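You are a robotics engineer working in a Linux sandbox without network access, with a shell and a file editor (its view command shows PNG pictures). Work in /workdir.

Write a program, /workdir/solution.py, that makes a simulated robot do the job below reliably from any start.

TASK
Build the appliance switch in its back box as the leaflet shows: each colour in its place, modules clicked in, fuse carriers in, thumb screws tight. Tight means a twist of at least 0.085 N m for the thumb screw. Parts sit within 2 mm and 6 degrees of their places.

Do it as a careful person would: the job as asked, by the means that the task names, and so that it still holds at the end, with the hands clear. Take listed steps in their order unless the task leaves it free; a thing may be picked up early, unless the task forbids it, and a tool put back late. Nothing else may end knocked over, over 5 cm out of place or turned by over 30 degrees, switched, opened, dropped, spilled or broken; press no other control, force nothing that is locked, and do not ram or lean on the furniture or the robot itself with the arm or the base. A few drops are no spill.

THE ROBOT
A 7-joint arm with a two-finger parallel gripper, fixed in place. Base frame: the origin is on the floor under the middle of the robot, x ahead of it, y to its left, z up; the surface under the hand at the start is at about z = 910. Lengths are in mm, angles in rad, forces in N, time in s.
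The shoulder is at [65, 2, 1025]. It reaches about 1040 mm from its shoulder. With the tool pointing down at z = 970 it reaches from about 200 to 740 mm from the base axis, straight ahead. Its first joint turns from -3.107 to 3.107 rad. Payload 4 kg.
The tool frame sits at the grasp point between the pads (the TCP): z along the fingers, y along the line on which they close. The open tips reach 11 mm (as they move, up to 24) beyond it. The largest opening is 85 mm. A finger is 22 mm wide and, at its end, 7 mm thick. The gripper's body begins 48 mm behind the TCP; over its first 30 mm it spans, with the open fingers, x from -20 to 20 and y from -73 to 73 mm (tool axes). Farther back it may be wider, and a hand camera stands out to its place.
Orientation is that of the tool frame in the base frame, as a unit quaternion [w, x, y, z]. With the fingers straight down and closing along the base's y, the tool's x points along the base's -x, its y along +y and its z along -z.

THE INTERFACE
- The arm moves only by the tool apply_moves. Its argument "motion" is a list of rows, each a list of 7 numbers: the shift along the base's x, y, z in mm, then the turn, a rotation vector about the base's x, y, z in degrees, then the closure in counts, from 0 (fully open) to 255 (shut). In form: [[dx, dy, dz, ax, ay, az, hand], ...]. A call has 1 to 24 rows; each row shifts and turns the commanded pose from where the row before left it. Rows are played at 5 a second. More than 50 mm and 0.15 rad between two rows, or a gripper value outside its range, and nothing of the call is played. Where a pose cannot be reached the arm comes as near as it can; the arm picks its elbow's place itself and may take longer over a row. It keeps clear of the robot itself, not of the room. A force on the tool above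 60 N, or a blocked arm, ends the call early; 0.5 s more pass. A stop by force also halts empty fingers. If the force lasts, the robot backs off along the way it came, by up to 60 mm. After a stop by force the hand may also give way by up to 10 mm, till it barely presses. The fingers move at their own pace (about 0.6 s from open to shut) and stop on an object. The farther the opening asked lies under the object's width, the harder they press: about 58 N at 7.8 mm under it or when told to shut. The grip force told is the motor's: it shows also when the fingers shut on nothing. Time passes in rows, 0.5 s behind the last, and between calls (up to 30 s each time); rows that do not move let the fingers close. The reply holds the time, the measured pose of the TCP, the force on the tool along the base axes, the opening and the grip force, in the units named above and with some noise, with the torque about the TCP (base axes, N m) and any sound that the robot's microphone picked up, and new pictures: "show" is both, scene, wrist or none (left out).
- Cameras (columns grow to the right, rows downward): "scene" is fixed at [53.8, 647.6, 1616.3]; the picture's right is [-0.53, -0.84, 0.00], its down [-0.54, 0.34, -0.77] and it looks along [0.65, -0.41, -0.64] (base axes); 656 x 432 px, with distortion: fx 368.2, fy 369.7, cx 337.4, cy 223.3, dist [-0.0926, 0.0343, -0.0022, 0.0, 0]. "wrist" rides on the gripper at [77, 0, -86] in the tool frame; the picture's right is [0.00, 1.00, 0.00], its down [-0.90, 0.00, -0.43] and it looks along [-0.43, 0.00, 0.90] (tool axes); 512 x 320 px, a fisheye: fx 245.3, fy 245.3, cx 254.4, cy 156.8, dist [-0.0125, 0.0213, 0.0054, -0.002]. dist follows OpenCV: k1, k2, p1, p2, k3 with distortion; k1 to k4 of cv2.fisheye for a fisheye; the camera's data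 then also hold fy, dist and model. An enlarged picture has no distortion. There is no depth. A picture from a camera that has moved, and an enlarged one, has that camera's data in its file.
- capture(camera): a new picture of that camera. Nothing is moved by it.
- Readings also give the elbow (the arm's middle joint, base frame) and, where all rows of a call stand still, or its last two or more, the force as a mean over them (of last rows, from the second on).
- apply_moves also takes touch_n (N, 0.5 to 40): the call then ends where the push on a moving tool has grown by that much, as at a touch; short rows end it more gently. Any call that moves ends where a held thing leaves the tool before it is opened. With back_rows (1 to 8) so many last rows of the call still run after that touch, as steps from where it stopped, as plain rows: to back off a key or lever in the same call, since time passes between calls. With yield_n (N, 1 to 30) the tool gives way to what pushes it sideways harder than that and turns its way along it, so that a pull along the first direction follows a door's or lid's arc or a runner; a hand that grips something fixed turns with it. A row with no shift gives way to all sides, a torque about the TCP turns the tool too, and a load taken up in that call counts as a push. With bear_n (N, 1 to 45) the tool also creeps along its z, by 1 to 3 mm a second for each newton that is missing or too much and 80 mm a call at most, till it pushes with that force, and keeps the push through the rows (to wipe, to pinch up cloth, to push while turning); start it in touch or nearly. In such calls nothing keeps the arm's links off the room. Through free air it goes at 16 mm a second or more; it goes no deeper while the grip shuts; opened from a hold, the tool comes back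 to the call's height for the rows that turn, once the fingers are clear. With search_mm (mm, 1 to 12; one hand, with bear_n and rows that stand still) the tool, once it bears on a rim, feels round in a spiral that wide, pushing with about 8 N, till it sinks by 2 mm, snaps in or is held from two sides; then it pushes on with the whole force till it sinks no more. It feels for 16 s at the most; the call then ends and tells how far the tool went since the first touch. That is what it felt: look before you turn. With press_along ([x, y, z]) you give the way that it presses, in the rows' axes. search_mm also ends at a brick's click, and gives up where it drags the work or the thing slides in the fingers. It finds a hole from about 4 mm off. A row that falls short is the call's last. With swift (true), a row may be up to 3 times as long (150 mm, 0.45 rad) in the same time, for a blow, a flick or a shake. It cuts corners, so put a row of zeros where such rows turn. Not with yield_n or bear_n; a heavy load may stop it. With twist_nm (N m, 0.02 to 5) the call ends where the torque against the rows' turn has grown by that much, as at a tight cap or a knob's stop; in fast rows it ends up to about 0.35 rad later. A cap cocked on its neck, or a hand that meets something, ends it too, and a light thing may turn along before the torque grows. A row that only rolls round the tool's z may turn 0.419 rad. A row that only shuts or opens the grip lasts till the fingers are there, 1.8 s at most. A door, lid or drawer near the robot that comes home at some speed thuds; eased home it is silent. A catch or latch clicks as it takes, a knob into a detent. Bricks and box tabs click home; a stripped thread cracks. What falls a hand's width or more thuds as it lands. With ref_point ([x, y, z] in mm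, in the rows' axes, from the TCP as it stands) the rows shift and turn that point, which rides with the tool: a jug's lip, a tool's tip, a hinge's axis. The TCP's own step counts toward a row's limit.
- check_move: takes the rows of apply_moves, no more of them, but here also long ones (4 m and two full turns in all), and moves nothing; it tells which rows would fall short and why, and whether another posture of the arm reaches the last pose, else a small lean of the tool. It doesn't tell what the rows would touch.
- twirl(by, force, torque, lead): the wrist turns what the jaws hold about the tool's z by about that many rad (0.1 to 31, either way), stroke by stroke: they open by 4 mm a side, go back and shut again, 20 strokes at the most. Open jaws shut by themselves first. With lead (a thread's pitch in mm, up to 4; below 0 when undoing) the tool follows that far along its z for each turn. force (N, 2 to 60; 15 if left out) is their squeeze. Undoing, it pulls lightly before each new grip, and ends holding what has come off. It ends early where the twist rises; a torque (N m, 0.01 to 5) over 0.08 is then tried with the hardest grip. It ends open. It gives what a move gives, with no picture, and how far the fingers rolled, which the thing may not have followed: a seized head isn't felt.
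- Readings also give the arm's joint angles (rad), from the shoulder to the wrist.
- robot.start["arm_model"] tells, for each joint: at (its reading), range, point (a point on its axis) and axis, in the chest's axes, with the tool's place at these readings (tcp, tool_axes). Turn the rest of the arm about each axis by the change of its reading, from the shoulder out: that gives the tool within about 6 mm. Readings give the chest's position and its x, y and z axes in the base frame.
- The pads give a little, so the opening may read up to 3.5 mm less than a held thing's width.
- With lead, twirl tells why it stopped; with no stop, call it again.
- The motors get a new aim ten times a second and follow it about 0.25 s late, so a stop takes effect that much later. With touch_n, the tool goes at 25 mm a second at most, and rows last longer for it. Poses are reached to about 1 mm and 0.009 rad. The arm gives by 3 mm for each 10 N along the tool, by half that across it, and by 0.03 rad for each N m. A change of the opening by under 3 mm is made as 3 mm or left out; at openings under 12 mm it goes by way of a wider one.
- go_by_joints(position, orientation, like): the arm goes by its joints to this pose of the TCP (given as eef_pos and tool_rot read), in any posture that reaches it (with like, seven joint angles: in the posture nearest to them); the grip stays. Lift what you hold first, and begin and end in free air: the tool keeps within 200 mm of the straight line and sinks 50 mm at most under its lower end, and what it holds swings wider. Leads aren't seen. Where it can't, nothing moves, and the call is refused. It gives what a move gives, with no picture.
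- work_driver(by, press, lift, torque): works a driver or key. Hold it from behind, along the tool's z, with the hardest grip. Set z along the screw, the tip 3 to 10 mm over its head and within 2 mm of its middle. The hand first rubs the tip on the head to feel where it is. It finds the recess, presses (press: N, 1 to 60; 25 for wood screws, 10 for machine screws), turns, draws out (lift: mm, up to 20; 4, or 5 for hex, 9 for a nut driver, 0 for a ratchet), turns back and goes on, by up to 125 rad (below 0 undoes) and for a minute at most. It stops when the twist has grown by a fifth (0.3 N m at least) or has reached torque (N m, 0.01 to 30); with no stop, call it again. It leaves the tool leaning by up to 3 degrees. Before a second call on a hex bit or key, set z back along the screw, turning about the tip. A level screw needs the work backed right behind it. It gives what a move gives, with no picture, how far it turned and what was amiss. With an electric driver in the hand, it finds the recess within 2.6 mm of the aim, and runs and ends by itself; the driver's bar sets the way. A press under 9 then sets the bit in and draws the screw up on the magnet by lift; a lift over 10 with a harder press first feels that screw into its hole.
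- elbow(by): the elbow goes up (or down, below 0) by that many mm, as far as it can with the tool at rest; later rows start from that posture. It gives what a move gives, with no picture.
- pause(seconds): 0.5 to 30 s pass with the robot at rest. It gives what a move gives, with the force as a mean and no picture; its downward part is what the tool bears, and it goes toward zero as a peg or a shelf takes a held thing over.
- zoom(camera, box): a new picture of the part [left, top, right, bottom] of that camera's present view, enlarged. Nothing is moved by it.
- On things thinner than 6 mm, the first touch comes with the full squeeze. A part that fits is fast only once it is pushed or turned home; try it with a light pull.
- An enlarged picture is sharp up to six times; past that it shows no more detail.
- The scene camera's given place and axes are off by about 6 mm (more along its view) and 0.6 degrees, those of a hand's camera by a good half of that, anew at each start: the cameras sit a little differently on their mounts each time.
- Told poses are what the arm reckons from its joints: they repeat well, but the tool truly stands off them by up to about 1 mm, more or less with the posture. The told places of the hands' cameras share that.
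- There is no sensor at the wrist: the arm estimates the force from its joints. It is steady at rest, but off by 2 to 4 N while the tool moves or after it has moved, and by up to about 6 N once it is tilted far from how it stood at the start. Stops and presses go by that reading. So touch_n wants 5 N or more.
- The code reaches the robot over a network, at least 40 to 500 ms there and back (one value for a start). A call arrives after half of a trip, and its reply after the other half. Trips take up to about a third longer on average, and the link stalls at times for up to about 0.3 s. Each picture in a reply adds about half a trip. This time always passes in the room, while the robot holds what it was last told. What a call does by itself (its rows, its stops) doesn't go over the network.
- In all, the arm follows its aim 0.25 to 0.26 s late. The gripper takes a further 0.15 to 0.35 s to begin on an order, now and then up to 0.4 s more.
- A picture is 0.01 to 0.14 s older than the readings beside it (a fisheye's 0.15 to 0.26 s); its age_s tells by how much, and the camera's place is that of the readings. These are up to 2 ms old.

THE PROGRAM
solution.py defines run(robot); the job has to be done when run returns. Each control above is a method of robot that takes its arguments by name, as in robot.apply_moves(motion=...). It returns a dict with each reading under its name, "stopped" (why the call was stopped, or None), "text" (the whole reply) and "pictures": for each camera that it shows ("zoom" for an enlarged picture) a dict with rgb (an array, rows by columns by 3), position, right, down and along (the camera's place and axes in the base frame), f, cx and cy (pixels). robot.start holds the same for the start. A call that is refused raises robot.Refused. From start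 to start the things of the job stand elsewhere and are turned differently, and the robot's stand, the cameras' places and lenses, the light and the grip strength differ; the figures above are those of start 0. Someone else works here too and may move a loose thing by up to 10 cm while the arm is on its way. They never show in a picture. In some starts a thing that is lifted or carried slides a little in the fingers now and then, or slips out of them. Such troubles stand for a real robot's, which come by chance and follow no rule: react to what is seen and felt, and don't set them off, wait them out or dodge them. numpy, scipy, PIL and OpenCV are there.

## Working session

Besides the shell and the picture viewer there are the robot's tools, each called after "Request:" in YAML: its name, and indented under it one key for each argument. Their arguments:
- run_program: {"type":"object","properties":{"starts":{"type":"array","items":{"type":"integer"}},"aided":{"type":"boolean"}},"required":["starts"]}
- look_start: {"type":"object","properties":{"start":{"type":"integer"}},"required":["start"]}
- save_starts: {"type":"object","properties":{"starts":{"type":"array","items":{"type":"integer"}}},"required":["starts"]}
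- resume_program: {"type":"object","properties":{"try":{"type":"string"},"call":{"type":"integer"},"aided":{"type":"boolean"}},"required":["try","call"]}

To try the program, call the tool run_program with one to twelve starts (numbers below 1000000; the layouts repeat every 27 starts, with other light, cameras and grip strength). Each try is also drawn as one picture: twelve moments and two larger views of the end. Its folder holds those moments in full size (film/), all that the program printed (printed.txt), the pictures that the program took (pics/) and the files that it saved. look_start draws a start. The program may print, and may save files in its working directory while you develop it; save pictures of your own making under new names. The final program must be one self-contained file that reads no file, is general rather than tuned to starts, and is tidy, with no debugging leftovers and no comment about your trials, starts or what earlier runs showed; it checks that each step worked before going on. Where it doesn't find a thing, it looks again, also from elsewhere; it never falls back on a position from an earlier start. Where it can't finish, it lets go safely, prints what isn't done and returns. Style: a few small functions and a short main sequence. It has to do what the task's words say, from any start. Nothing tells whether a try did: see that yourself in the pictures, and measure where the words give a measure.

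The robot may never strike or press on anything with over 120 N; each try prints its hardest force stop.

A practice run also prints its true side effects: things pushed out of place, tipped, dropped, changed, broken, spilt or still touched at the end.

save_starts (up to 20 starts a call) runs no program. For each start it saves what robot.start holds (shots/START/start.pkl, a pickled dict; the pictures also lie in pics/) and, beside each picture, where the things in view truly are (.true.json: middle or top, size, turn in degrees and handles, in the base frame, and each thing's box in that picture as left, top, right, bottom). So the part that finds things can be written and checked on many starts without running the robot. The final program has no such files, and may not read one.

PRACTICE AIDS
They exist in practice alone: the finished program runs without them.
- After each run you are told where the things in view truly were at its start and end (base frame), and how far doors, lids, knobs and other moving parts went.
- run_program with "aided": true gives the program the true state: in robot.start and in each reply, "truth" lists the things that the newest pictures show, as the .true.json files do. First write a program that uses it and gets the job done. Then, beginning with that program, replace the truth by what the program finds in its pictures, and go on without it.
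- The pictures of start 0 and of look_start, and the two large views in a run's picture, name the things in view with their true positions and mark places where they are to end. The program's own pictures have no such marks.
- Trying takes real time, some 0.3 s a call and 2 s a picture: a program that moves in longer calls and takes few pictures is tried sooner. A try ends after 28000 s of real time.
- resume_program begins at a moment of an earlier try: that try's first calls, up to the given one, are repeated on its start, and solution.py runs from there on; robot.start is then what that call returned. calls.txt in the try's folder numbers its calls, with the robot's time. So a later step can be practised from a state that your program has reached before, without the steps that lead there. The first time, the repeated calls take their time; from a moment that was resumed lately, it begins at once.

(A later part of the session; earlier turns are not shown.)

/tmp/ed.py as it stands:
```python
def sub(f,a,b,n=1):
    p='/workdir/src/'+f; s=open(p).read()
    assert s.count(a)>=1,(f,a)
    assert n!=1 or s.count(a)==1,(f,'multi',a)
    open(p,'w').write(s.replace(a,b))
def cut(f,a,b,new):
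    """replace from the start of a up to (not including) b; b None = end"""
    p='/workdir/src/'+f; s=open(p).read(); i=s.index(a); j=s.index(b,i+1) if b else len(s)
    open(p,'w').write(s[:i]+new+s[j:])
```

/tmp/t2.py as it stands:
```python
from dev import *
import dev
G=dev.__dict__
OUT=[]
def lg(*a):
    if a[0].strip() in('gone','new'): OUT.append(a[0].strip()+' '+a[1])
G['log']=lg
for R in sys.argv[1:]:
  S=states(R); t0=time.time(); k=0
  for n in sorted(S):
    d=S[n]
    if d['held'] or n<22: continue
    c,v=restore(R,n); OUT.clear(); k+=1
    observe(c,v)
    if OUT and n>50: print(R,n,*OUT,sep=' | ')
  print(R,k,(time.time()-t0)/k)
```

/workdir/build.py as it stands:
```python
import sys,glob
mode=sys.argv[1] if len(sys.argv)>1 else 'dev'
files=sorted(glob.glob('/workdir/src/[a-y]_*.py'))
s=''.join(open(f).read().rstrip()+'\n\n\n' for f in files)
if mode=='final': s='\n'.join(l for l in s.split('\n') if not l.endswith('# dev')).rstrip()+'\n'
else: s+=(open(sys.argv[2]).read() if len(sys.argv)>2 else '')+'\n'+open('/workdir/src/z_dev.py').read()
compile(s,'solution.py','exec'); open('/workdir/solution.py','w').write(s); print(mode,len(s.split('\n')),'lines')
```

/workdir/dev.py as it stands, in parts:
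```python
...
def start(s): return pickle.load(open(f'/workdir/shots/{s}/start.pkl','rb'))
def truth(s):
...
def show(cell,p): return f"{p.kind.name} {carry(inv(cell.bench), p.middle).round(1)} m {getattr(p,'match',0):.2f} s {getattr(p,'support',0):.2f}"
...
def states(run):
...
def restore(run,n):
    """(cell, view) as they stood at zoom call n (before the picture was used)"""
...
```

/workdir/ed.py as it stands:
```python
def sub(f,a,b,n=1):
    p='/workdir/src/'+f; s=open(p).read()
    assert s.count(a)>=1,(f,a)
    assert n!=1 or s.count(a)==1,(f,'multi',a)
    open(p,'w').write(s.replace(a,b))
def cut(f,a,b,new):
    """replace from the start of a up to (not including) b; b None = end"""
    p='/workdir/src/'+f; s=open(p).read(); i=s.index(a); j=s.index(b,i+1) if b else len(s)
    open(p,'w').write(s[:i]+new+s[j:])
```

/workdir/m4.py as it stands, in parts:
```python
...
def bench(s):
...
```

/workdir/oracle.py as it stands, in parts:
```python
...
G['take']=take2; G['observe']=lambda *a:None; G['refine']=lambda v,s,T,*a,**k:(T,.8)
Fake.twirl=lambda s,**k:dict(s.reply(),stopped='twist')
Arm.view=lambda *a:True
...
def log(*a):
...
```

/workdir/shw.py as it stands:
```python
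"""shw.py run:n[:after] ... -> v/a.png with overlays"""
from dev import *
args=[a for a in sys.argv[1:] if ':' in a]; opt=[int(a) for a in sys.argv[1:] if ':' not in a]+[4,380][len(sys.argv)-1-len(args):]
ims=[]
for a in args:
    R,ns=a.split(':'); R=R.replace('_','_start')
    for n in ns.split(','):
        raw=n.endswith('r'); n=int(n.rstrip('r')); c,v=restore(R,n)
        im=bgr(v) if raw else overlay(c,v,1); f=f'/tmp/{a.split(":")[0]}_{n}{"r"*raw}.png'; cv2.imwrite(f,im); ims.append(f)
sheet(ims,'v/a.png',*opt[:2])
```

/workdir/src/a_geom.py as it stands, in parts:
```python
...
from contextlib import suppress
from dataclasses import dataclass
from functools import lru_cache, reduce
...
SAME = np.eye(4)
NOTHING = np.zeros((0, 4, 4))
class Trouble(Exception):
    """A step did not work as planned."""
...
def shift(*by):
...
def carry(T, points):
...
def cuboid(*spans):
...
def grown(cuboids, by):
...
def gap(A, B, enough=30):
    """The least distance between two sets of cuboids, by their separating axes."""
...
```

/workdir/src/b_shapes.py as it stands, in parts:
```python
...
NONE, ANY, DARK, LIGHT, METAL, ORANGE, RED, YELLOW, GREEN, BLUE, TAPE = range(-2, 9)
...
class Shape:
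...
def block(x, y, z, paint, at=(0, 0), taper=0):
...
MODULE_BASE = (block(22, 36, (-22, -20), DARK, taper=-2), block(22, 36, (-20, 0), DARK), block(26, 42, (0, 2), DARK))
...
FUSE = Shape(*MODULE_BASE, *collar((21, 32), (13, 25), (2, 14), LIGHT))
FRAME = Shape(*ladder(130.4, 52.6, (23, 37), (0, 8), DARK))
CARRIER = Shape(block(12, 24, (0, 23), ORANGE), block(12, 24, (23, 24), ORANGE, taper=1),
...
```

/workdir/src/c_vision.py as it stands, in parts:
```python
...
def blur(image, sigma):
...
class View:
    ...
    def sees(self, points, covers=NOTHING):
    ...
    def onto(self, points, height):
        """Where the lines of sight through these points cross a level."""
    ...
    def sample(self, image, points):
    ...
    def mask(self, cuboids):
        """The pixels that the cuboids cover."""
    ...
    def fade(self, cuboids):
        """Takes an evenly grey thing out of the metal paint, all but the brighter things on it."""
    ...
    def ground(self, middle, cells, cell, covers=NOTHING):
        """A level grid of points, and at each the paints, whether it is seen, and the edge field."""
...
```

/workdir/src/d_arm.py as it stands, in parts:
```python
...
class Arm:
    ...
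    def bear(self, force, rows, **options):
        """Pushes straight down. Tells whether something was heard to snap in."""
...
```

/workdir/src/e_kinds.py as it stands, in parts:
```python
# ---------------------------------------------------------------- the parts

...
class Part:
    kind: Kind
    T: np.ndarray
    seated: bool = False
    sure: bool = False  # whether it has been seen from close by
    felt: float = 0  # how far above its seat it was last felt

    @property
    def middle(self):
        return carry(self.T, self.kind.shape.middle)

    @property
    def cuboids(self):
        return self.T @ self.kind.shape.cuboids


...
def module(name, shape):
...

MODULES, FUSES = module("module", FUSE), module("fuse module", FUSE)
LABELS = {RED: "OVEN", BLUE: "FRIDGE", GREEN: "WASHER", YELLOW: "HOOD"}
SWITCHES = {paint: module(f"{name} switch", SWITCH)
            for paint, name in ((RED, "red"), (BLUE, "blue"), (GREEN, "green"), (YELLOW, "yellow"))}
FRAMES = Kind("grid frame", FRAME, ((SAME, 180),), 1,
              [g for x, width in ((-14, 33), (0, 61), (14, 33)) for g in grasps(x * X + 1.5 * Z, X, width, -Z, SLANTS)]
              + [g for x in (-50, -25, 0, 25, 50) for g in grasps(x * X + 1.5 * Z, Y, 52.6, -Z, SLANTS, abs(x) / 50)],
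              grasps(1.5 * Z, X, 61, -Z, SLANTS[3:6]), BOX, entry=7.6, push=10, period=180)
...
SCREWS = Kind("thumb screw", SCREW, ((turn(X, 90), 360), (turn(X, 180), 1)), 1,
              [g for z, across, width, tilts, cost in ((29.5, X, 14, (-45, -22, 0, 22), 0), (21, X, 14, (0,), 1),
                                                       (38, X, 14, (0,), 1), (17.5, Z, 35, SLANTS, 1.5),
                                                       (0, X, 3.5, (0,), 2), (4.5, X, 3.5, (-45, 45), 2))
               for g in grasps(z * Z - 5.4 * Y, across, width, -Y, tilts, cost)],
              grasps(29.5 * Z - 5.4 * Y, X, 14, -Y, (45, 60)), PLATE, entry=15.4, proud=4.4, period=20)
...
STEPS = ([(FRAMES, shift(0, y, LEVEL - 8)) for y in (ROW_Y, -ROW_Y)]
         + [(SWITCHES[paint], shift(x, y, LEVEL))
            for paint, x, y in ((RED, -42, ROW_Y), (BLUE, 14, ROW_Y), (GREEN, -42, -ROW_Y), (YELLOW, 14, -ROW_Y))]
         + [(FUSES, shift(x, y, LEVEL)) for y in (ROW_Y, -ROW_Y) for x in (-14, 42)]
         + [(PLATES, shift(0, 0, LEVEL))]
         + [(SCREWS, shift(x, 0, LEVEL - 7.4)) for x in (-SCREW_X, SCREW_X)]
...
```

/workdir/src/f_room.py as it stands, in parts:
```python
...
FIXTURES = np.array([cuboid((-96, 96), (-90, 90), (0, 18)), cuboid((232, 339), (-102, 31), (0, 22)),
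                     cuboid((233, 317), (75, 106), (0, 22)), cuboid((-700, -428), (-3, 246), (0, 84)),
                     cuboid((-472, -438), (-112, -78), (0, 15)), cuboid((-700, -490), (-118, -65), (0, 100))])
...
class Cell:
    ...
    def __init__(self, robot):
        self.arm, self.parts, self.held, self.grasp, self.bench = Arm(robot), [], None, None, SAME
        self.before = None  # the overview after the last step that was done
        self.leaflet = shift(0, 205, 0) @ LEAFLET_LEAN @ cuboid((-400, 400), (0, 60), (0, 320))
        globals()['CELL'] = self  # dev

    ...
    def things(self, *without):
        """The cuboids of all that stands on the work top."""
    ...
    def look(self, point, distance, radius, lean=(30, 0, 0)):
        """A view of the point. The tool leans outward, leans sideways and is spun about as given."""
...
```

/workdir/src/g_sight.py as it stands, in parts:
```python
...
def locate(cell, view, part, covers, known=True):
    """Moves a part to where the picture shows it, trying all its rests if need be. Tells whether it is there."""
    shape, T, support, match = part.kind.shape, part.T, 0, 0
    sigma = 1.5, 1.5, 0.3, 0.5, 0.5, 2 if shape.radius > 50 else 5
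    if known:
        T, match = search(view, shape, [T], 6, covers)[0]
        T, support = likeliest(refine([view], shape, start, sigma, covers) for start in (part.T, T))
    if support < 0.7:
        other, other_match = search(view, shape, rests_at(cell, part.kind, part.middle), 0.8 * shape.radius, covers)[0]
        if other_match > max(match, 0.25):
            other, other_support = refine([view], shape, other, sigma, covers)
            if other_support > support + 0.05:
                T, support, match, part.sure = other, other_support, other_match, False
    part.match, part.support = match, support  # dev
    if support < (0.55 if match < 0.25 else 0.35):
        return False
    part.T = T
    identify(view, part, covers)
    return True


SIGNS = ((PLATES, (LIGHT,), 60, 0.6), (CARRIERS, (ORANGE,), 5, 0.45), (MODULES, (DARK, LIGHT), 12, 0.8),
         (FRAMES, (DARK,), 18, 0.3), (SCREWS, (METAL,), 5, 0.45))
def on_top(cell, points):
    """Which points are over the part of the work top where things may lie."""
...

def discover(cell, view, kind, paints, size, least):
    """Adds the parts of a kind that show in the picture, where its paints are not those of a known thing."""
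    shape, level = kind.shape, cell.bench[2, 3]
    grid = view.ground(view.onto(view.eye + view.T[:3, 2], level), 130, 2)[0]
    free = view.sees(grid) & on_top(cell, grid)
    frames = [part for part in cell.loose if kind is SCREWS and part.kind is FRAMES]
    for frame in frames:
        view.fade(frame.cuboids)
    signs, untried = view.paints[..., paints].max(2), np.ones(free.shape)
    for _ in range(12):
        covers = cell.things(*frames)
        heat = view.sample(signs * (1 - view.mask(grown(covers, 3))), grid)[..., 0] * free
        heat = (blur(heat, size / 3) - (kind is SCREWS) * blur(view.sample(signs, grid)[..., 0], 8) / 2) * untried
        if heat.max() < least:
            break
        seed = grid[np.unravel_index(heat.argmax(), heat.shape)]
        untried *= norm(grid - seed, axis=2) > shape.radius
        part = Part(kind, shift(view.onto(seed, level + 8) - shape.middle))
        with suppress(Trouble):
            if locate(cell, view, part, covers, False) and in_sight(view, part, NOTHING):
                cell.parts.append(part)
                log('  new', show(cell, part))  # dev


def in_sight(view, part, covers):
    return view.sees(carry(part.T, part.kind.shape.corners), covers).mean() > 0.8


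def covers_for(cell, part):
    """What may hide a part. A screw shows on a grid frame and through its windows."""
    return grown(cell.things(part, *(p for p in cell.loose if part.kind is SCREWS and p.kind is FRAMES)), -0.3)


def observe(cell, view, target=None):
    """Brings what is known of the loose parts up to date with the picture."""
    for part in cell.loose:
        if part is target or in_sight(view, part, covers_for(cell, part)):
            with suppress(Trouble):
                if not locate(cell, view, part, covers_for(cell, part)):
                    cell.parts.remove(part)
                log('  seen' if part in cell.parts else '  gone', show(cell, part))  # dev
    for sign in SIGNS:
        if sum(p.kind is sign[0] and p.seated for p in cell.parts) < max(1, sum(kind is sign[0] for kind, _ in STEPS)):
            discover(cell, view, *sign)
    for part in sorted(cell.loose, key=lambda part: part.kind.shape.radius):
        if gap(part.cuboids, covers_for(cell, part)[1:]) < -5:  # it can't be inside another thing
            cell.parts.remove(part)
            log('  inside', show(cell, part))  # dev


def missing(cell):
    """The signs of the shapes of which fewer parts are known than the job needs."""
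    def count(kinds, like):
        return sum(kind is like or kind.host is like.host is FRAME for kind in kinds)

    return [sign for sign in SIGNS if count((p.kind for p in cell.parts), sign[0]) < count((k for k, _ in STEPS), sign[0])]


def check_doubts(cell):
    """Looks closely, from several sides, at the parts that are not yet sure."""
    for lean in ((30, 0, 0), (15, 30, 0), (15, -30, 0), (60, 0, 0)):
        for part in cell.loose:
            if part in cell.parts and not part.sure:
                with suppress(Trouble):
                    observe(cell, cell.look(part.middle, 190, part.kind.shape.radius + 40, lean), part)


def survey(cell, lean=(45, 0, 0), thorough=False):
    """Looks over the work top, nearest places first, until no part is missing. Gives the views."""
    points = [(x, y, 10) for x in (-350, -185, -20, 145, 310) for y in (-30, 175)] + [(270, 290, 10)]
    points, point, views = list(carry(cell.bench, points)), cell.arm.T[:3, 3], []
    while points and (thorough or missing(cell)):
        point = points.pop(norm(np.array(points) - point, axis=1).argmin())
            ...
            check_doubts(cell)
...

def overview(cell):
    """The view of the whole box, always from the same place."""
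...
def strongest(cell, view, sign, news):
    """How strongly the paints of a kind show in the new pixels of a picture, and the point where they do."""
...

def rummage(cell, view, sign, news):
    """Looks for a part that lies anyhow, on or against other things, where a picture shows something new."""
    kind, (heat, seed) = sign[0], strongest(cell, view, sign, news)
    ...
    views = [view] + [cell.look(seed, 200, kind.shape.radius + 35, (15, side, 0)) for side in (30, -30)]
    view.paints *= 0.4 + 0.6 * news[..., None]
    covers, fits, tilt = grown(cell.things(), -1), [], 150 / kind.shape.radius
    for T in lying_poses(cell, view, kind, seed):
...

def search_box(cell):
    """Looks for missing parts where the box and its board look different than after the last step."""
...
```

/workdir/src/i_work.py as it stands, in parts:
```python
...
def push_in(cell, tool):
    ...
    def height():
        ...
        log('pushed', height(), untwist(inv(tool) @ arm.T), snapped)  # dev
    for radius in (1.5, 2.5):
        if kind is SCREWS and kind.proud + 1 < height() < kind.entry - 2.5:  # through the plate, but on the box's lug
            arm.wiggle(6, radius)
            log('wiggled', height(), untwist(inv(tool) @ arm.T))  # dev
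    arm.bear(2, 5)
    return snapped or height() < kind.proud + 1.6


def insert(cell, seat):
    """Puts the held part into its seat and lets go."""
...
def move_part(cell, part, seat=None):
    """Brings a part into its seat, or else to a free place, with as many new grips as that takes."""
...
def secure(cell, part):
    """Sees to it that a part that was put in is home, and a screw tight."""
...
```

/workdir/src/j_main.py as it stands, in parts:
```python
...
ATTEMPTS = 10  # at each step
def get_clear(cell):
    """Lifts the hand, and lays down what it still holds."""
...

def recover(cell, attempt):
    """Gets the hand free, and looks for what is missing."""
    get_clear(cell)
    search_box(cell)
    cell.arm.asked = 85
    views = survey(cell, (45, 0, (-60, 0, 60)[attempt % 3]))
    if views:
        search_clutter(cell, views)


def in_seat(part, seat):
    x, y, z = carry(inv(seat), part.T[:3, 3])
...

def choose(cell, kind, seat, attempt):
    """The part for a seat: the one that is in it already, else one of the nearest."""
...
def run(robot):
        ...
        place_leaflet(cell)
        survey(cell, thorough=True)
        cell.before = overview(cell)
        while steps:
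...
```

```bash
cd /workdir && cat > /tmp/e2.py <<'E'
from ed import *
cut('i_work.py','''    for radius in (1.5, 2.5):
        if kind is SCREWS''','def insert','''    arm.bear(2, 5)
    return snapped or height() < (8.5 if kind is SCREWS else kind.proud + 1.6)  # a screw may rest on the box's lug


''')
sub('e_kinds.py','''    felt: float''','''    faults: int = 0  # how often it could not be fitted
    felt: float''')
sub('g_sight.py','''    if support < (0.55 if match < 0.25 else 0.35):''','''    if support < (0.55 if match < 0.25 else 0.47 if part.kind is SCREWS else 0.35):''')
cut('g_sight.py','def discover','def check_doubts','''def in_sight(view, part, covers):
    return view.sees(carry(part.T, part.kind.shape.corners), covers).mean() > 0.8


def covers_for(cell, part):
    """What may hide a part. A screw shows on a grid frame and through its windows, and hides little itself."""
    clear = [other for other in cell.loose if other.kind is (FRAMES if part.kind is SCREWS else SCREWS)]
    return grown(cell.things(part, *clear), -0.3)


def discover(cell, view, kind, paints, size, least):
    """Adds the parts of a kind that show in the picture, where its paints are not those of a known thing."""
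    shape, level = kind.shape, cell.bench[2, 3]
    grid = view.ground(view.onto(view.eye + view.T[:3, 2], level), 130, 2)[0]
    free = view.sees(grid) & on_top(cell, grid)
    signs, untried = view.paints[..., paints].max(2), np.ones(free.shape)
    for _ in range(12):
        part = Part(kind, SAME)
        covers = covers_for(cell, part)
        heat = view.sample(signs * (1 - view.mask(grown(covers, 3))), grid)[..., 0] * free
        heat = (blur(heat, size / 3) - (kind is SCREWS) * blur(view.sample(signs, grid)[..., 0], 8) / 2) * untried
        if heat.max() < least:
            break
        seed = grid[np.unravel_index(heat.argmax(), heat.shape)]
        untried *= norm(grid - seed, axis=2) > shape.radius
        part.T = shift(view.onto(seed, level + 8) - shape.middle)
        with suppress(Trouble):
            if locate(cell, view, part, covers, False) and in_sight(view, part, NOTHING):
                cell.parts.append(part)
                log('  new', show(cell, part))  # dev


def alike(kind, other):
    return kind is other or kind.host is other.host is FRAME


def needed(kind):
    return sum(alike(kind, other) for other, _ in STEPS)


def observe(cell, view, target=None):
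    """Brings what is known of the loose parts up to date with the picture."""
    for kind, *sign in SIGNS:
        for part in cell.loose:
            if kind is SCREWS and part.kind is FRAMES:
                view.fade(part.cuboids)
        for part in cell.loose:
            if alike(part.kind, kind) and (part is target or in_sight(view, part, covers_for(cell, part))):
                with suppress(Trouble):
                    if not locate(cell, view, part, covers_for(cell, part)):
                        cell.parts.remove(part)
                    log('  seen' if part in cell.parts else '  gone', show(cell, part))  # dev
        if sum(part.seated and alike(part.kind, kind) for part in cell.parts) < needed(kind):
            discover(cell, view, kind, *sign)
    for part in sorted(cell.loose, key=lambda part: part.kind.shape.radius):
        if gap(part.cuboids, covers_for(cell, part)[1:]) < -5:  # it can't be inside another thing
            cell.parts.remove(part)
            log('  inside', show(cell, part))  # dev


def missing(cell):
    """The signs of the shapes of which fewer usable parts are known than the job needs."""
    usable = [part.kind for part in cell.parts if part.seated or part.faults < 3]
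    return [sign for sign in SIGNS if sum(alike(kind, sign[0]) for kind in usable) < needed(sign[0])]


''')
cut('g_sight.py','def survey','def overview','''def survey(cell, spin=0, thorough=False):
    """Looks over the work top, nearest places first, until no part is missing. Gives the views by their places."""
    places, views = [(x, y, 10) for x in (-350, -185, -20, 145, 310) for y in (-30, 175)] + [(270, 290, 10)], {}
    place = carry(inv(cell.bench), cell.arm.T[:3, 3])
    while places and (thorough or missing(cell)):
        place = places.pop(norm(np.subtract(places, place), axis=1).argmin())
        with suppress(Trouble):
            views[place] = cell.look(carry(cell.bench, place), 330, 190, (45, 0, spin))
            observe(cell, views[place])
        if not thorough and not missing(cell):
            check_doubts(cell)
    check_doubts(cell)
    return views


''')
sub('g_sight.py','''def rummage(cell, view, sign, news):
    """Looks for a part that lies anyhow, on or against other things, where a picture shows something new."""''','''def rummage(cell, view, sign, news):
    """Looks for a part that lies anyhow, on or against other things, where a picture shows something new."""''')
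cut('g_sight.py','def search_box','# ------------','''def square(cell, middle, half):
    return carry(cell.bench, np.add(middle, [(x, y, 0) for x in (-half, half) for y in (-half, half)]))


def search_box(cell):
    """Looks for missing parts where the box and its board look different than after the last step."""
    board = cell.bench @ FIXTURES[:1] @ shift(Z) @ np.diag([1.05, 1.05, 2, 1])
    for sign in missing(cell):
        view = overview(cell)
        known = view.mask(grown(np.vstack([NOTHING, *(part.cuboids for part in cell.loose)]), 3))
        rummage(cell, view, sign, view.changes(cell.before, square(cell, 55 * Z, 90)) * view.mask(board) * (1 - known))


def search_clutter(cell, views):
    """Looks for missing parts among the other things, first where a survey looks different than the first one."""
    top, options = cell.bench[None] @ cuboid((-430, 385), (-130, 350), (0, 1)), []
    known = grown(np.vstack([part.cuboids for part in cell.parts]), 2)
    for place, view in views.items():
        changes = view.changes(cell.at_first[place], square(cell, place, 100)) if place in cell.at_first else 0
        options.append((view, (0.3 + 0.7 * changes) * view.mask(top) * (1 - view.mask(known))))
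    for _ in range(3):
        for sign in missing(cell):
            view, news = max(options, key=lambda option: strongest(cell, option[0], sign, option[1])[0])
            tried = shift(strongest(cell, view, sign, news)[1])[None] @ np.diag([20, 20, 20, 1])
            rummage(cell, view, sign, news)
            options = [(view, news * (1 - view.mask(tried))) for view, news in options]


''')
sub('g_sight.py','''    view.paints *= 0.4 + 0.6 * news[..., None]
''','''    view = copy(view)
    view.paints = view.paints * np.float32(0.4 + 0.6 * news[..., None])
''')
sub('a_geom.py','from dataclasses','from copy import copy\nfrom dataclasses')
sub('f_room.py','''        self.before = None  # the overview after the last step that was done
''','''        self.at_first, self.before = {}, None  # the first survey, and the overview after the last step that was done
''')
cut('j_main.py','def recover','def in_seat','''def recover(cell, attempt):
    """Gets the hand free, and looks for what is missing."""
    get_clear(cell)
    search_box(cell)
    cell.arm.asked, spin = 85, (-60, 0, 60)[attempt % 3]
    views = survey(cell, spin)
    if views and not spin:
        search_clutter(cell, views)


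''')
cut('j_main.py','def choose','def run','''def choose(cell, kind, seat):
    """The part for a seat: the one that is in it already, else the nearest that has not failed too often."""
    for part in cell.parts:
        if part.kind is kind and in_seat(part, seat):
            part.T, part.seated = seat, True
            return part
    parts = [part for part in cell.loose if part.kind is kind or part.kind is MODULES and kind.host is FRAME]
    if not parts:
        raise Trouble(f"no {kind.name} was found")
    return min(parts, key=lambda part: (part.faults // 2, part.kind is not kind, not part.sure, norm((part.T - seat)[:3, 3])))


def fit_part(cell, kind, seat):
    """Does one step of the leaflet, and tries again where something goes wrong."""
    for attempt in range(ATTEMPTS):
        part = None
        try:
            if attempt:
                recover(cell, attempt)
            part = choose(cell, kind, seat)
            if not part.seated:
                move_part(cell, part, seat)
            return secure(cell, part)
        except Exception as trouble:
            log('TROUBLE', trouble, '' if isinstance(trouble, Trouble) else __import__('traceback').format_exc())  # dev
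            if part:
                part.faults += 1
            if attempt == ATTEMPTS - 1:
                raise Trouble(trouble) from trouble


''')
sub('j_main.py','''        survey(cell, thorough=True)
''','''        cell.at_first = survey(cell, thorough=True)
''')
E
./rx /tmp/e2.py; (python3 oracle.py 0 8 3,17 & python3 oracle.py 11 5,23; wait)
```

```text
0 None hops 26 sim 666 cpu 15 FAIL thumb screw [218.  16.] r450 {'the thumb screw does not get tight'} FAIL thumb screw  r0 {'no thumb screw was found'}
11 None hops 33 sim 770 cpu 18 FAIL thumb screw [234. 203.] r758 {'the thumb screw does not get tight'} FAIL thumb screw  r0 {'no thumb screw was found'}
5 23 hops 29 sim 674 cpu 16 FAIL thumb screw [219. 134.] r688 {'the thumb screw does not get tight'} FAIL thumb screw  r0 {'no thumb screw was found'}
8 None hops 32 sim 795 cpu 19 FAIL thumb screw [358. -85.] r562 {'the thumb screw does not get tight'} FAIL thumb screw  r0 {'no thumb screw was found'}
3 17 hops 32 sim 744 cpu 28 FAIL thumb screw [310. 216.] r718 {'the thumb screw does not get tight'} FAIL thumb screw  r0 {'no thumb screw was found'}
```

```bash
cd /workdir && grep -h "'twirl'" runs/019_*/log.txt | sed 's/.* op \([0-9.]*\) .*/\1/' | sort -n | uniq -c | tr '\n' ' '; sed -i "s/Fake.twirl=lambda s,\*\*k:dict(s.reply(),stopped='twist')/Fake.twirl=lambda s,**k:dict(s.reply(),stopped='twist',opening=22)/" oracle.py; (python3 oracle.py 0 8 & python3 oracle.py 11 5,23; wait); (./rx /tmp/t2.py 019_start4 019_start0 > /tmp/o1.txt & ./rx /tmp/t2.py 019_start11 019_start5 > /tmp/o2.txt; wait); wc -l /tmp/o1.txt /tmp/o2.txt
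```

```text
      7 0.0       4 20.4       3 20.5       1 20.7       2 21.1       2 21.2      10 21.4      38 21.6 0 None hops 28 sim 714 cpu 21
11 None hops 35 sim 810 cpu 25
8 None hops 34 sim 843 cpu 23
5 23 hops 31 sim 718 cpu 22
   2 /tmp/o1.txt
  54 /tmp/o2.txt
  56 total
```

```bash
cd /workdir && cat /tmp/o1.txt; cut -c1-200 /tmp/o2.txt | head -24; tail -3 /tmp/o2.txt | cut -c1-200
```

```text
019_start4 79 1.5698100162457815
019_start0 90 1.2820904705259535
019_start11 | 71 | gone thumb screw [170.8 131.2   7.1] m -0.09 s 0.37
019_start11 | 85 | gone thumb screw [171.1 133.5   7.1] m 0.11 s 0.36
019_start11 | 189 | gone thumb screw [-148.   -73.2    7.1] m 0.34 s 0.44 | new thumb screw [-144.3  -74.5    7. ] m 0.58 s 0.48
019_start11 | 207 | gone thumb screw [-141.4  -77.     7.1] m 0.01 s 0.42 | gone thumb screw [-142.3  -61.9    7.1] m 0.31 s 0.41
019_start11 | 211 | gone thumb screw [-147.   -58.     7.1] m -0.09 s 0.39
019_start11 | 216 | new blue switch [-147.4  -66.2   19.9] m 0.26 s 0.62
019_start11 | 218 | gone thumb screw [-162.7  -51.1    7.1] m 0.15 s 0.42 | gone thumb screw [-180.1  -60.7    7.2] m -0.01 s 0.39
019_start11 | 236 | gone thumb screw [ 89.3 119.8   6.9] m 0.01 s 0.46
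019_start11 | 238 | gone thumb screw [-158.4  -71.6    7.1] m -0.12 s 0.38 | gone thumb screw [-159.6  -59.5    7.2] m -0.13 s 0.32
019_start11 | 249 | new thumb screw [ 87.3 118.9   7.1] m 0.58 s 0.63
019_start11 | 251 | new thumb screw [ 87.  118.7   7.1] m 0.57 s 0.60
019_start11 | 255 | gone thumb screw [-150.4  -63.     7.1] m 0.33 s 0.35 | gone thumb screw [-139.2  -54.3    7. ] m 0.37 s 0.40
019_start11 | 277 | gone thumb screw [-138.8  -53.4    7. ] m 0.10 s 0.31 | new thumb screw [-148.9  -62.9    7.1] m 0.34 s 0.53
019_start11 | 281 | gone thumb screw [-148.9  -62.9    7.1] m 0.19 s 0.35
019_start11 | 283 | gone thumb screw [-148.9  -62.9    7.1] m 0.19 s 0.43
019_start11 | 288 | gone thumb screw [-148.9  -62.9    7.1] m -0.02 s 0.46
019_start11 | 292 | gone thumb screw [-152.6  -70.9    7.1] m 0.59 s 0.45 | new thumb screw [-143.5  -74.6    7.1] m 0.60 s 0.49
019_start11 | 310 | gone thumb screw [-144.5  -76.1    7. ] m 0.16 s 0.49 | gone thumb screw [-142.7  -63.3    7.1] m 0.34 s 0.44
019_start11 | 320 | new blue switch [-147.7  -66.2   19.9] m 0.27 s 0.63 | gone thumb screw [ 87.6 120.1   7. ] m 0.24 s 0.50
019_start11 | 322 | gone thumb screw [-147.4  -62.     7.1] m 0.04 s 0.38 | gone thumb screw [-152.3  -71.5    7. ] m -0.04 s 0.41
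019_start11 | 330 | new thumb screw [ 85.7 118.2   7. ] m 0.59 s 0.59
019_start11 | 340 | gone thumb screw [ 88.6 120.3   7. ] m 0.05 s 0.50
019_start11 | 342 | gone thumb screw [-158.4  -71.8    7.1] m -0.11 s 0.41
019_start11 | 353 | new thumb screw [ 85.5 117.3   7. ] m 0.57 s 0.62 | new thumb screw [-158.8  -67.6    7.1] m 0.30 s 0.51
019_start5 | 61 | gone thumb screw [ 89.1 153.3   6.9] m 0.50 s 0.47
019_start5 | 157 | new red switch [-226.4  -23.6   12.6] m 0.41 s 0.53
019_start5 55 1.2115702282298695
```

```bash
cd /workdir && python3 shw.py 019_11:189r,207r,211r,216r,218r,238r,249r,277r 4 380
```

```text
(no output)
```

View /workdir/v/a.png

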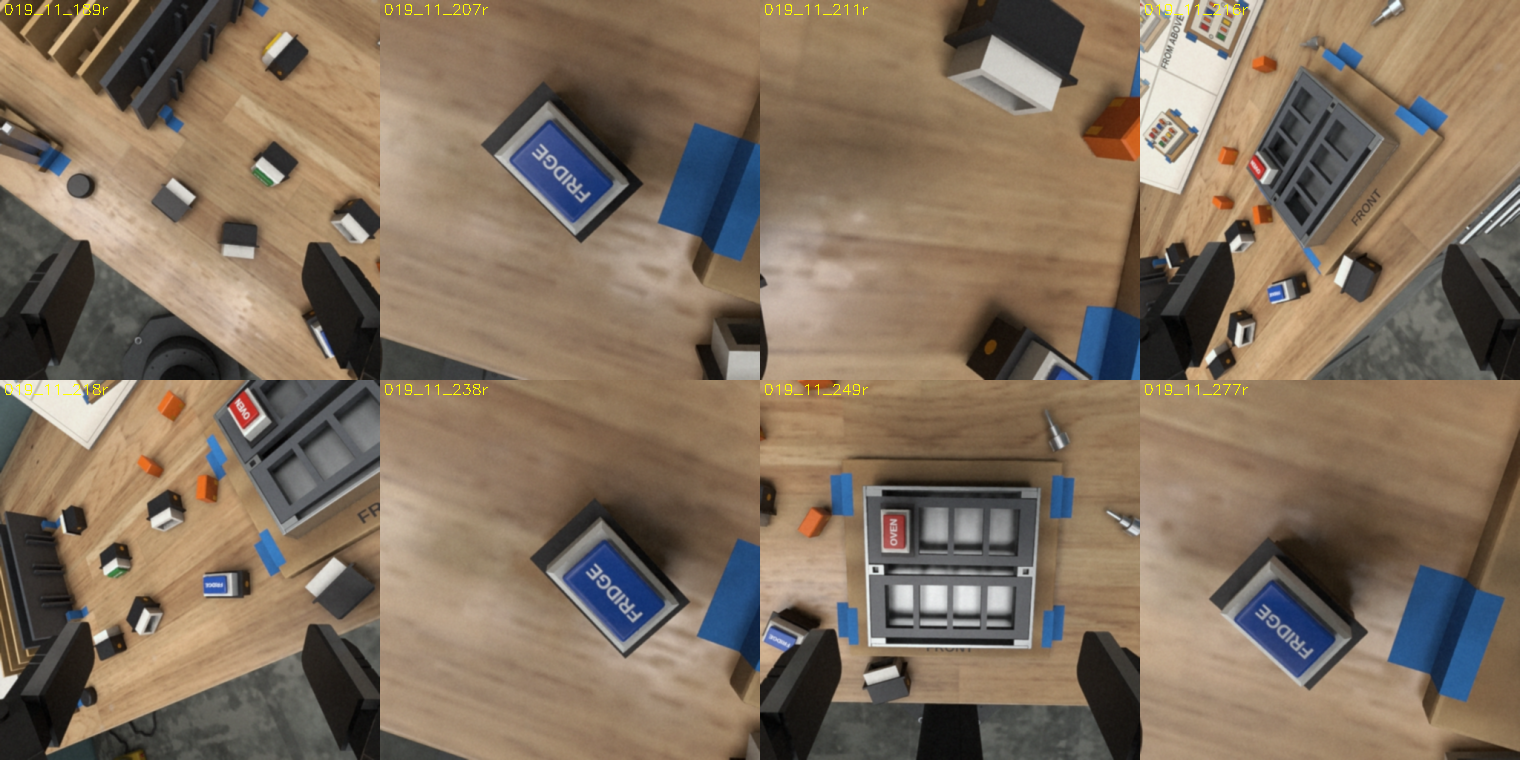

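```bash
cd /workdir && cat > /tmp/e3.py <<'E'
from ed import *
sub('b_shapes.py','FRAME = Shape','''MODULE = Shape(*MODULE_BASE, block(21, 32, (2, 14), LIGHT), block(15, 25, (14, 14.2), ANY))  # either of the two
FRAME = Shape''')
sub('e_kinds.py','module("module", FUSE)','module("module", MODULE)')
sub('g_sight.py','(MODULES, (DARK, LIGHT), 12, 0.8)','(MODULES, (DARK, LIGHT, *SWITCHES), 12, 0.8)')
E
cat > /tmp/reg.py <<'E'
from dev import *
import dev
for R in sys.argv[1:]:
    S=states(R); ns=[n for n in sorted(S) if len(S[n]['parts'])>=2]
    L=[l for l in open(f'runs/{R}/log.txt') if '] plan ' in l]; end=int(L[0][1:].split()[0])
    ns=[n for n in ns if n<=end]; c,_=restore(R,ns[0]); c.leaflet=S[ns[-1]]['leaflet']; t0=time.time()
    for n in ns[1:]:
        _,v=restore(R,n); observe(c,v)
    T=[t for t in truth(int(R.split('start')[1])) if any(k.name in t['name'] for k,_ in STEPS)]; out=[]; errs=[]; sup=[]
    for p in c.loose:
        t=min(T,key=lambda t:norm(t['centre']-p.middle)); e=norm(t['centre']-p.middle)
        if e>6 or p.kind.name not in t['name']: out.append(f"{show(c,p)} ({t['name']} {e:.0f})")
        else: errs.append(e)
    print(R,len(c.loose),'unsure',sum(not p.sure for p in c.loose),f'err {max(errs):.1f} cpu {time.time()-t0:.0f}',out)
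E
(./rx /tmp/reg.py 019_start{0,1,2,4,5} > /tmp/r1.txt & ./rx /tmp/reg.py 019_start{6,7,11,12,13} > /tmp/r2.txt; wait); cat /tmp/r1.txt /tmp/r2.txt; ./rx /tmp/e3.py;  (./rx /tmp/reg.py 019_start{0,1,2,4,5} > /tmp/r1.txt & ./rx /tmp/reg.py 019_start{6,7,11,12,13} > /tmp/r2.txt; wait); cat /tmp/r1.txt /tmp/r2.txt
```

```text
019_start0 17 unsure 0 err 1.7 cpu 49 ['thumb screw [144.6 106.5   7.1] m 0.32 s 0.48 (grid frame 50)']
019_start1 17 unsure 1 err 2.0 cpu 39 ['thumb screw [  70.2 -121.     7. ] m 0.45 s 0.52 (grid frame 125)']
019_start2 17 unsure 0 err 1.3 cpu 48 ['thumb screw [ 27.8 164.8   7.1] m 0.54 s 0.69 (fuse carrier 54)']
019_start4 17 unsure 1 err 2.1 cpu 50 ['grid frame [160.2 148.7   3.3] m 0.56 s 0.90 (grid frame 59)', 'thumb screw [221.6 144.8   7. ] m 0.45 s 0.65 (thumb screw 58)']
019_start5 17 unsure 0 err 1.6 cpu 48 ['thumb screw [152.4 -39.1   6.9] m 0.50 s 0.58 (red switch module 88)']
019_start6 16 unsure 2 err 2.2 cpu 51 ['thumb screw [121.8  85.4   7. ] m 0.52 s 0.57 (grid frame 65)']
019_start7 17 unsure 1 err 1.5 cpu 47 ['thumb screw [  23.4 -118.     7. ] m 0.41 s 0.54 (fuse carrier 62)', 'red switch [-356.9  -93.9   20.4] m 0.71 s 0.45 (red switch module 9)']
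019_start11 17 unsure 0 err 2.3 cpu 45 ['thumb screw [ 87.8 118.4   7.2] m 0.60 s 0.65 (fuse carrier 81)']
019_start12 17 unsure 0 err 2.8 cpu 48 ['thumb screw [105.5  86.    7.2] m 0.55 s 0.52 (fuse carrier 145)']
019_start13 17 unsure 0 err 2.1 cpu 44 ['thumb screw [113.8 -67.    7. ] m 0.57 s 0.57 (grid frame 62)']
019_start0 17 unsure 0 err 1.7 cpu 55 ['thumb screw [144.6 106.5   7.1] m 0.32 s 0.48 (grid frame 50)']
019_start1 17 unsure 1 err 2.0 cpu 47 ['thumb screw [  70.2 -121.     7. ] m 0.45 s 0.52 (grid frame 125)']
019_start2 17 unsure 0 err 1.3 cpu 52 ['thumb screw [ 27.8 164.8   7.1] m 0.54 s 0.69 (fuse carrier 54)']
019_start4 17 unsure 1 err 2.1 cpu 49 ['grid frame [160.2 148.7   3.3] m 0.56 s 0.90 (grid frame 59)', 'thumb screw [221.6 144.8   7. ] m 0.45 s 0.65 (thumb screw 58)']
019_start5 17 unsure 0 err 1.5 cpu 41 ['thumb screw [152.4 -39.1   6.9] m 0.50 s 0.58 (red switch module 88)']
019_start6 16 unsure 2 err 2.2 cpu 55 ['thumb screw [121.8  85.4   7. ] m 0.52 s 0.57 (grid frame 65)']
019_start7 17 unsure 1 err 1.5 cpu 52 ['thumb screw [  23.4 -118.     7. ] m 0.41 s 0.54 (fuse carrier 62)', 'red switch [-360.5  -92.8   20.7] m 0.71 s 0.47 (red switch module 8)']
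019_start11 17 unsure 0 err 2.3 cpu 44 ['thumb screw [ 87.8 118.4   7.2] m 0.60 s 0.65 (fuse carrier 81)']
019_start12 17 unsure 0 err 2.8 cpu 43 ['thumb screw [105.5  86.    7.2] m 0.55 s 0.52 (fuse carrier 145)']
019_start13 17 unsure 0 err 2.2 cpu 41 ['thumb screw [113.8 -67.    7. ] m 0.57 s 0.57 (grid frame 62)']
```

```bash
cd /workdir && python3 - <<'E'
from ed import *
sub('g_sight.py','''    if support < (0.55 if match < 0.25 else 0.47 if part.kind is SCREWS else 0.35):''','''    if support < (0.55 if match < 0.25 else 0.35 if part.kind is not SCREWS else 0.42 if known else 0.48):''')
E
cat > /tmp/a.py <<'E'
from dev import *
R='019_start11'
for n in (189,207,211,216,218,238,249,277,281,283,288,292,310,320,322):
    c,v=restore(R,n); c.parts=[p for p in c.parts if not (p.kind is SCREWS and carry(inv(c.bench),p.middle)[0]<-100)]; old=list(c.parts); observe(c,v)
    print(n,[show(c,p) for p in c.parts if p not in old])
E
./rx /tmp/a.py; grep -v "\]    \." runs/019_start6/log.txt | awk -F'[][ ]' '$2<=75' | grep -E "new|gone|frame" | cut -c1-120 | tail -22
```

```text
189 ['thumb screw [-144.3  -74.5    7. ] m 0.58 s 0.48']
207 ['blue switch [-147.1  -67.5   19.5] m 0.51 s 0.82']
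211 []
216 ['blue switch [-147.3  -66.2   19.9] m 0.43 s 0.70']
218 ['blue switch [-147.9  -67.4   19.8] m 0.42 s 0.73']
238 ['blue switch [-147.6  -67.5   19.5] m 0.44 s 0.81']
249 ['thumb screw [ 87.3 118.9   7.1] m 0.58 s 0.63']
277 ['blue switch [-147.5  -67.4   19.5] m 0.38 s 0.68']
281 ['blue switch [-148.   -66.8   19.5] m 0.34 s 0.69']
283 ['blue switch [-147.8  -67.4   19.5] m 0.26 s 0.70']
288 ['blue switch [-148.   -66.3   19.8] m 0.40 s 0.75']
292 []
310 ['blue switch [-147.4  -66.6   19.5] m 0.47 s 0.80']
320 ['blue switch [-147.6  -66.2   20. ] m 0.43 s 0.71']
322 ['blue switch [-147.8  -67.4   19.8] m 0.43 s 0.73']
[20 40s]   new thumb screw [123.7  85.2   7.1] up [0. 1. 0.] m 0.46 s 0.49  | thumb  err [-55.6 119.    0.2]
[26 52s]   new grid frame [190.2 -62.4   4. ] up [0. 0. 1.] m 0.50 s 0.82  | grid f err [ 0.9 -0.6  0.2]
[28 56s]   seen grid frame [110.1 150.9   4.8] up [0. 0. 1.] m 0.56 s 0.91  | grid f err [1.1 0.7 1. ]
[28 56s]   gone thumb screw [123.7  85.2   7.1] up [0. 1. 0.] m 0.24 s 0.49  | thumb  err [-55.6 119.    0.2]
[28 56s]   seen grid frame [189.7 -61.8   4.3] up [0. 0. 1.] m 0.54 s 0.83  | grid f err [ 1.4 -0.1  0.5]
[28 56s]   new fuse carrier [  72.4 -117.    11.9] up [-0. -0.  1.] m 0.70 s 0.66 ([0.01, -0.02], 0.02) | fuse c err [1.
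[28 56s]   new thumb screw [121.3  85.2   7.1] up [0. 1. 0.] m 0.34 s 0.50  | thumb  err [-55.6 121.5   0.2]
[30 61s]   seen grid frame [109.8 150.4   4.6] up [-0. -0.  1.] m 0.55 s 0.93  | grid f err [0.6 1.  0.8]
[30 61s]   new fuse carrier [-169.7  -58.7   11.9] up [-0. -0.  1.] m 0.70 s 0.74 ([0.12, -0.02], 0.31) | fuse c err [ 1
[30 61s]   new fuse carrier [-119.2  -54.6   11.9] up [0. 0. 1.] m 0.53 s 0.69 ([-0.02, 0.05], 0.05) | fuse c err [ 1.4 
[30 61s]   new fuse module [-171.4   65.3   12.4] up [ 1.  -0.   0.1] m 0.51 s 0.67 (0.0, 192) | fuse m err [ 0.3 -0.9 -
[30 61s]   new fuse module [ -24.  -121.6   12.4] up [1.  0.  0.1] m 0.70 s 0.68 (0.0, 192) | fuse m err [ 1.5 -0.4 -0.5
[32 68s]   new fuse carrier [-273.4  206.3   11.6] up [0. 0. 1.] m 0.66 s 0.73 ([0.09, 0.01], 0.6) | fuse c err [ 1.2  1
[32 68s]   new fuse module [-248.   -25.8   12.4] up [1.  0.  0.1] m 0.55 s 0.60 (0.0, 98) | fuse m err [ 1.   0.7 -0.5]
[32 68s]   new green switch [-351.6  -23.3   12.7] up [1.  0.  0.1] m 0.46 s 0.54 (0.82, 192) | green  err [ 0.5  0.2 -0
[32 68s]   new blue switch [-250.    86.7   12.2] up [1.  0.  0.1] m 0.37 s 0.56 (0.71, 192) | blue s err [ 1.6  0.8 -0.
[32 68s]   new red switch [-348.8   84.1   12.4] up [ 1.  -0.   0.1] m 0.31 s 0.54 (0.83, 192) | red sw err [ 0.9  0.5 -
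[40 87s]   seen grid frame [110.2 151.8   4.2] up [-0. -0.  1.] m 0.58 s 0.93  | grid f err [2.  0.6 0.4]
[44 93s]   seen grid frame [189.6 -62.5   3.5] up [-0.  0.  1.] m 0.59 s 0.84  | grid f err [ 0.8  0.  -0.3]
[70 133s] plan grid frame [(0, 4, 1.3), (1, 4, 1.4)] 2
[72 136s]   seen grid frame [110.3 151.2   3.7] up [-0.  0.  1.] m 0.58 s 0.86  | grid f err [ 1.4  0.5 -0.2]
[74 141s] take grid frame 61 left 0.96 [-0.22  0.74  0.58  0.09 -0.12 -0.05]
```

```bash
cd /workdir && cat > inj.py <<'E'
class Injector:
    """dev: lets the held part fall during some carries to the box"""
    def __init__(s, robot):
        s.robot, s.start, s.Refused = robot, robot.start, robot.Refused
        s.rng = np.random.default_rng(int(robot.start['pictures']['wrist']['rgb'].sum()) % 9999); s.done = set()
        globals()['INJECT'], globals()['LAST'] = PLANS[int(s.rng.integers(len(PLANS)))]; log('PLAN', INJECT)
    def __getattr__(s, name): return getattr(s.robot, name)
    def apply_moves(s, motion, **kw):
        c = CELL; step = STEP[0]
        if c.held and not kw and step in INJECT and step not in s.done and c.held.kind is STEPS[step][0]:
            P = carry(inv(c.bench), carry(c.arm.aim @ c.held.T, c.held.kind.shape.middle) + np.cumsum(np.array(motion)[:, :3], 0))
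            ok = np.nonzero((abs(P[:, :2]) < 85).all(1) & (P[:, 2] > 68) & (norm(np.array(motion)[:, :3], axis=1) > 1))[0]
            if len(ok):
                k = int(s.rng.choice(ok)); s.done.add(step); h = motion[0][6]
                log('INJECT', step, c.held.kind.name, P[k])
                s.robot.apply_moves(motion=motion[:k + 1])
                r = s.robot.apply_moves(motion=[[0] * 6 + [max(0, h - 50)]] * 4 + [[0] * 6 + [h]] * 4)
                return dict(r, stopped='the held thing left the tool')
        return s.robot.apply_moves(motion=motion, **kw)
_run0 = run
def run(robot): _run0(Injector(robot))
_fit_part = fit_part; STEP = [-1]
def fit_part(cell, kind, seat):
    STEP[0] += 1
    if STEP[0] >= LAST: raise Trouble('test over')
    _fit_part(cell, kind, seat); log('DONE', STEP[0])
E
(echo "PLANS = [({0,1,2,3,4,5,6,7,8,9}, 10), ({10,11,12,13,14,15,16}, 17)]"; cat inj.py) > /tmp/extra.py; python3 build.py dev /tmp/extra.py; rm -rf old/src_021; cp -r src old/src_021; python3 oracle.py 2
```

```text
dev 1682 lines
2 None hops 32 sim 802 cpu 21
```

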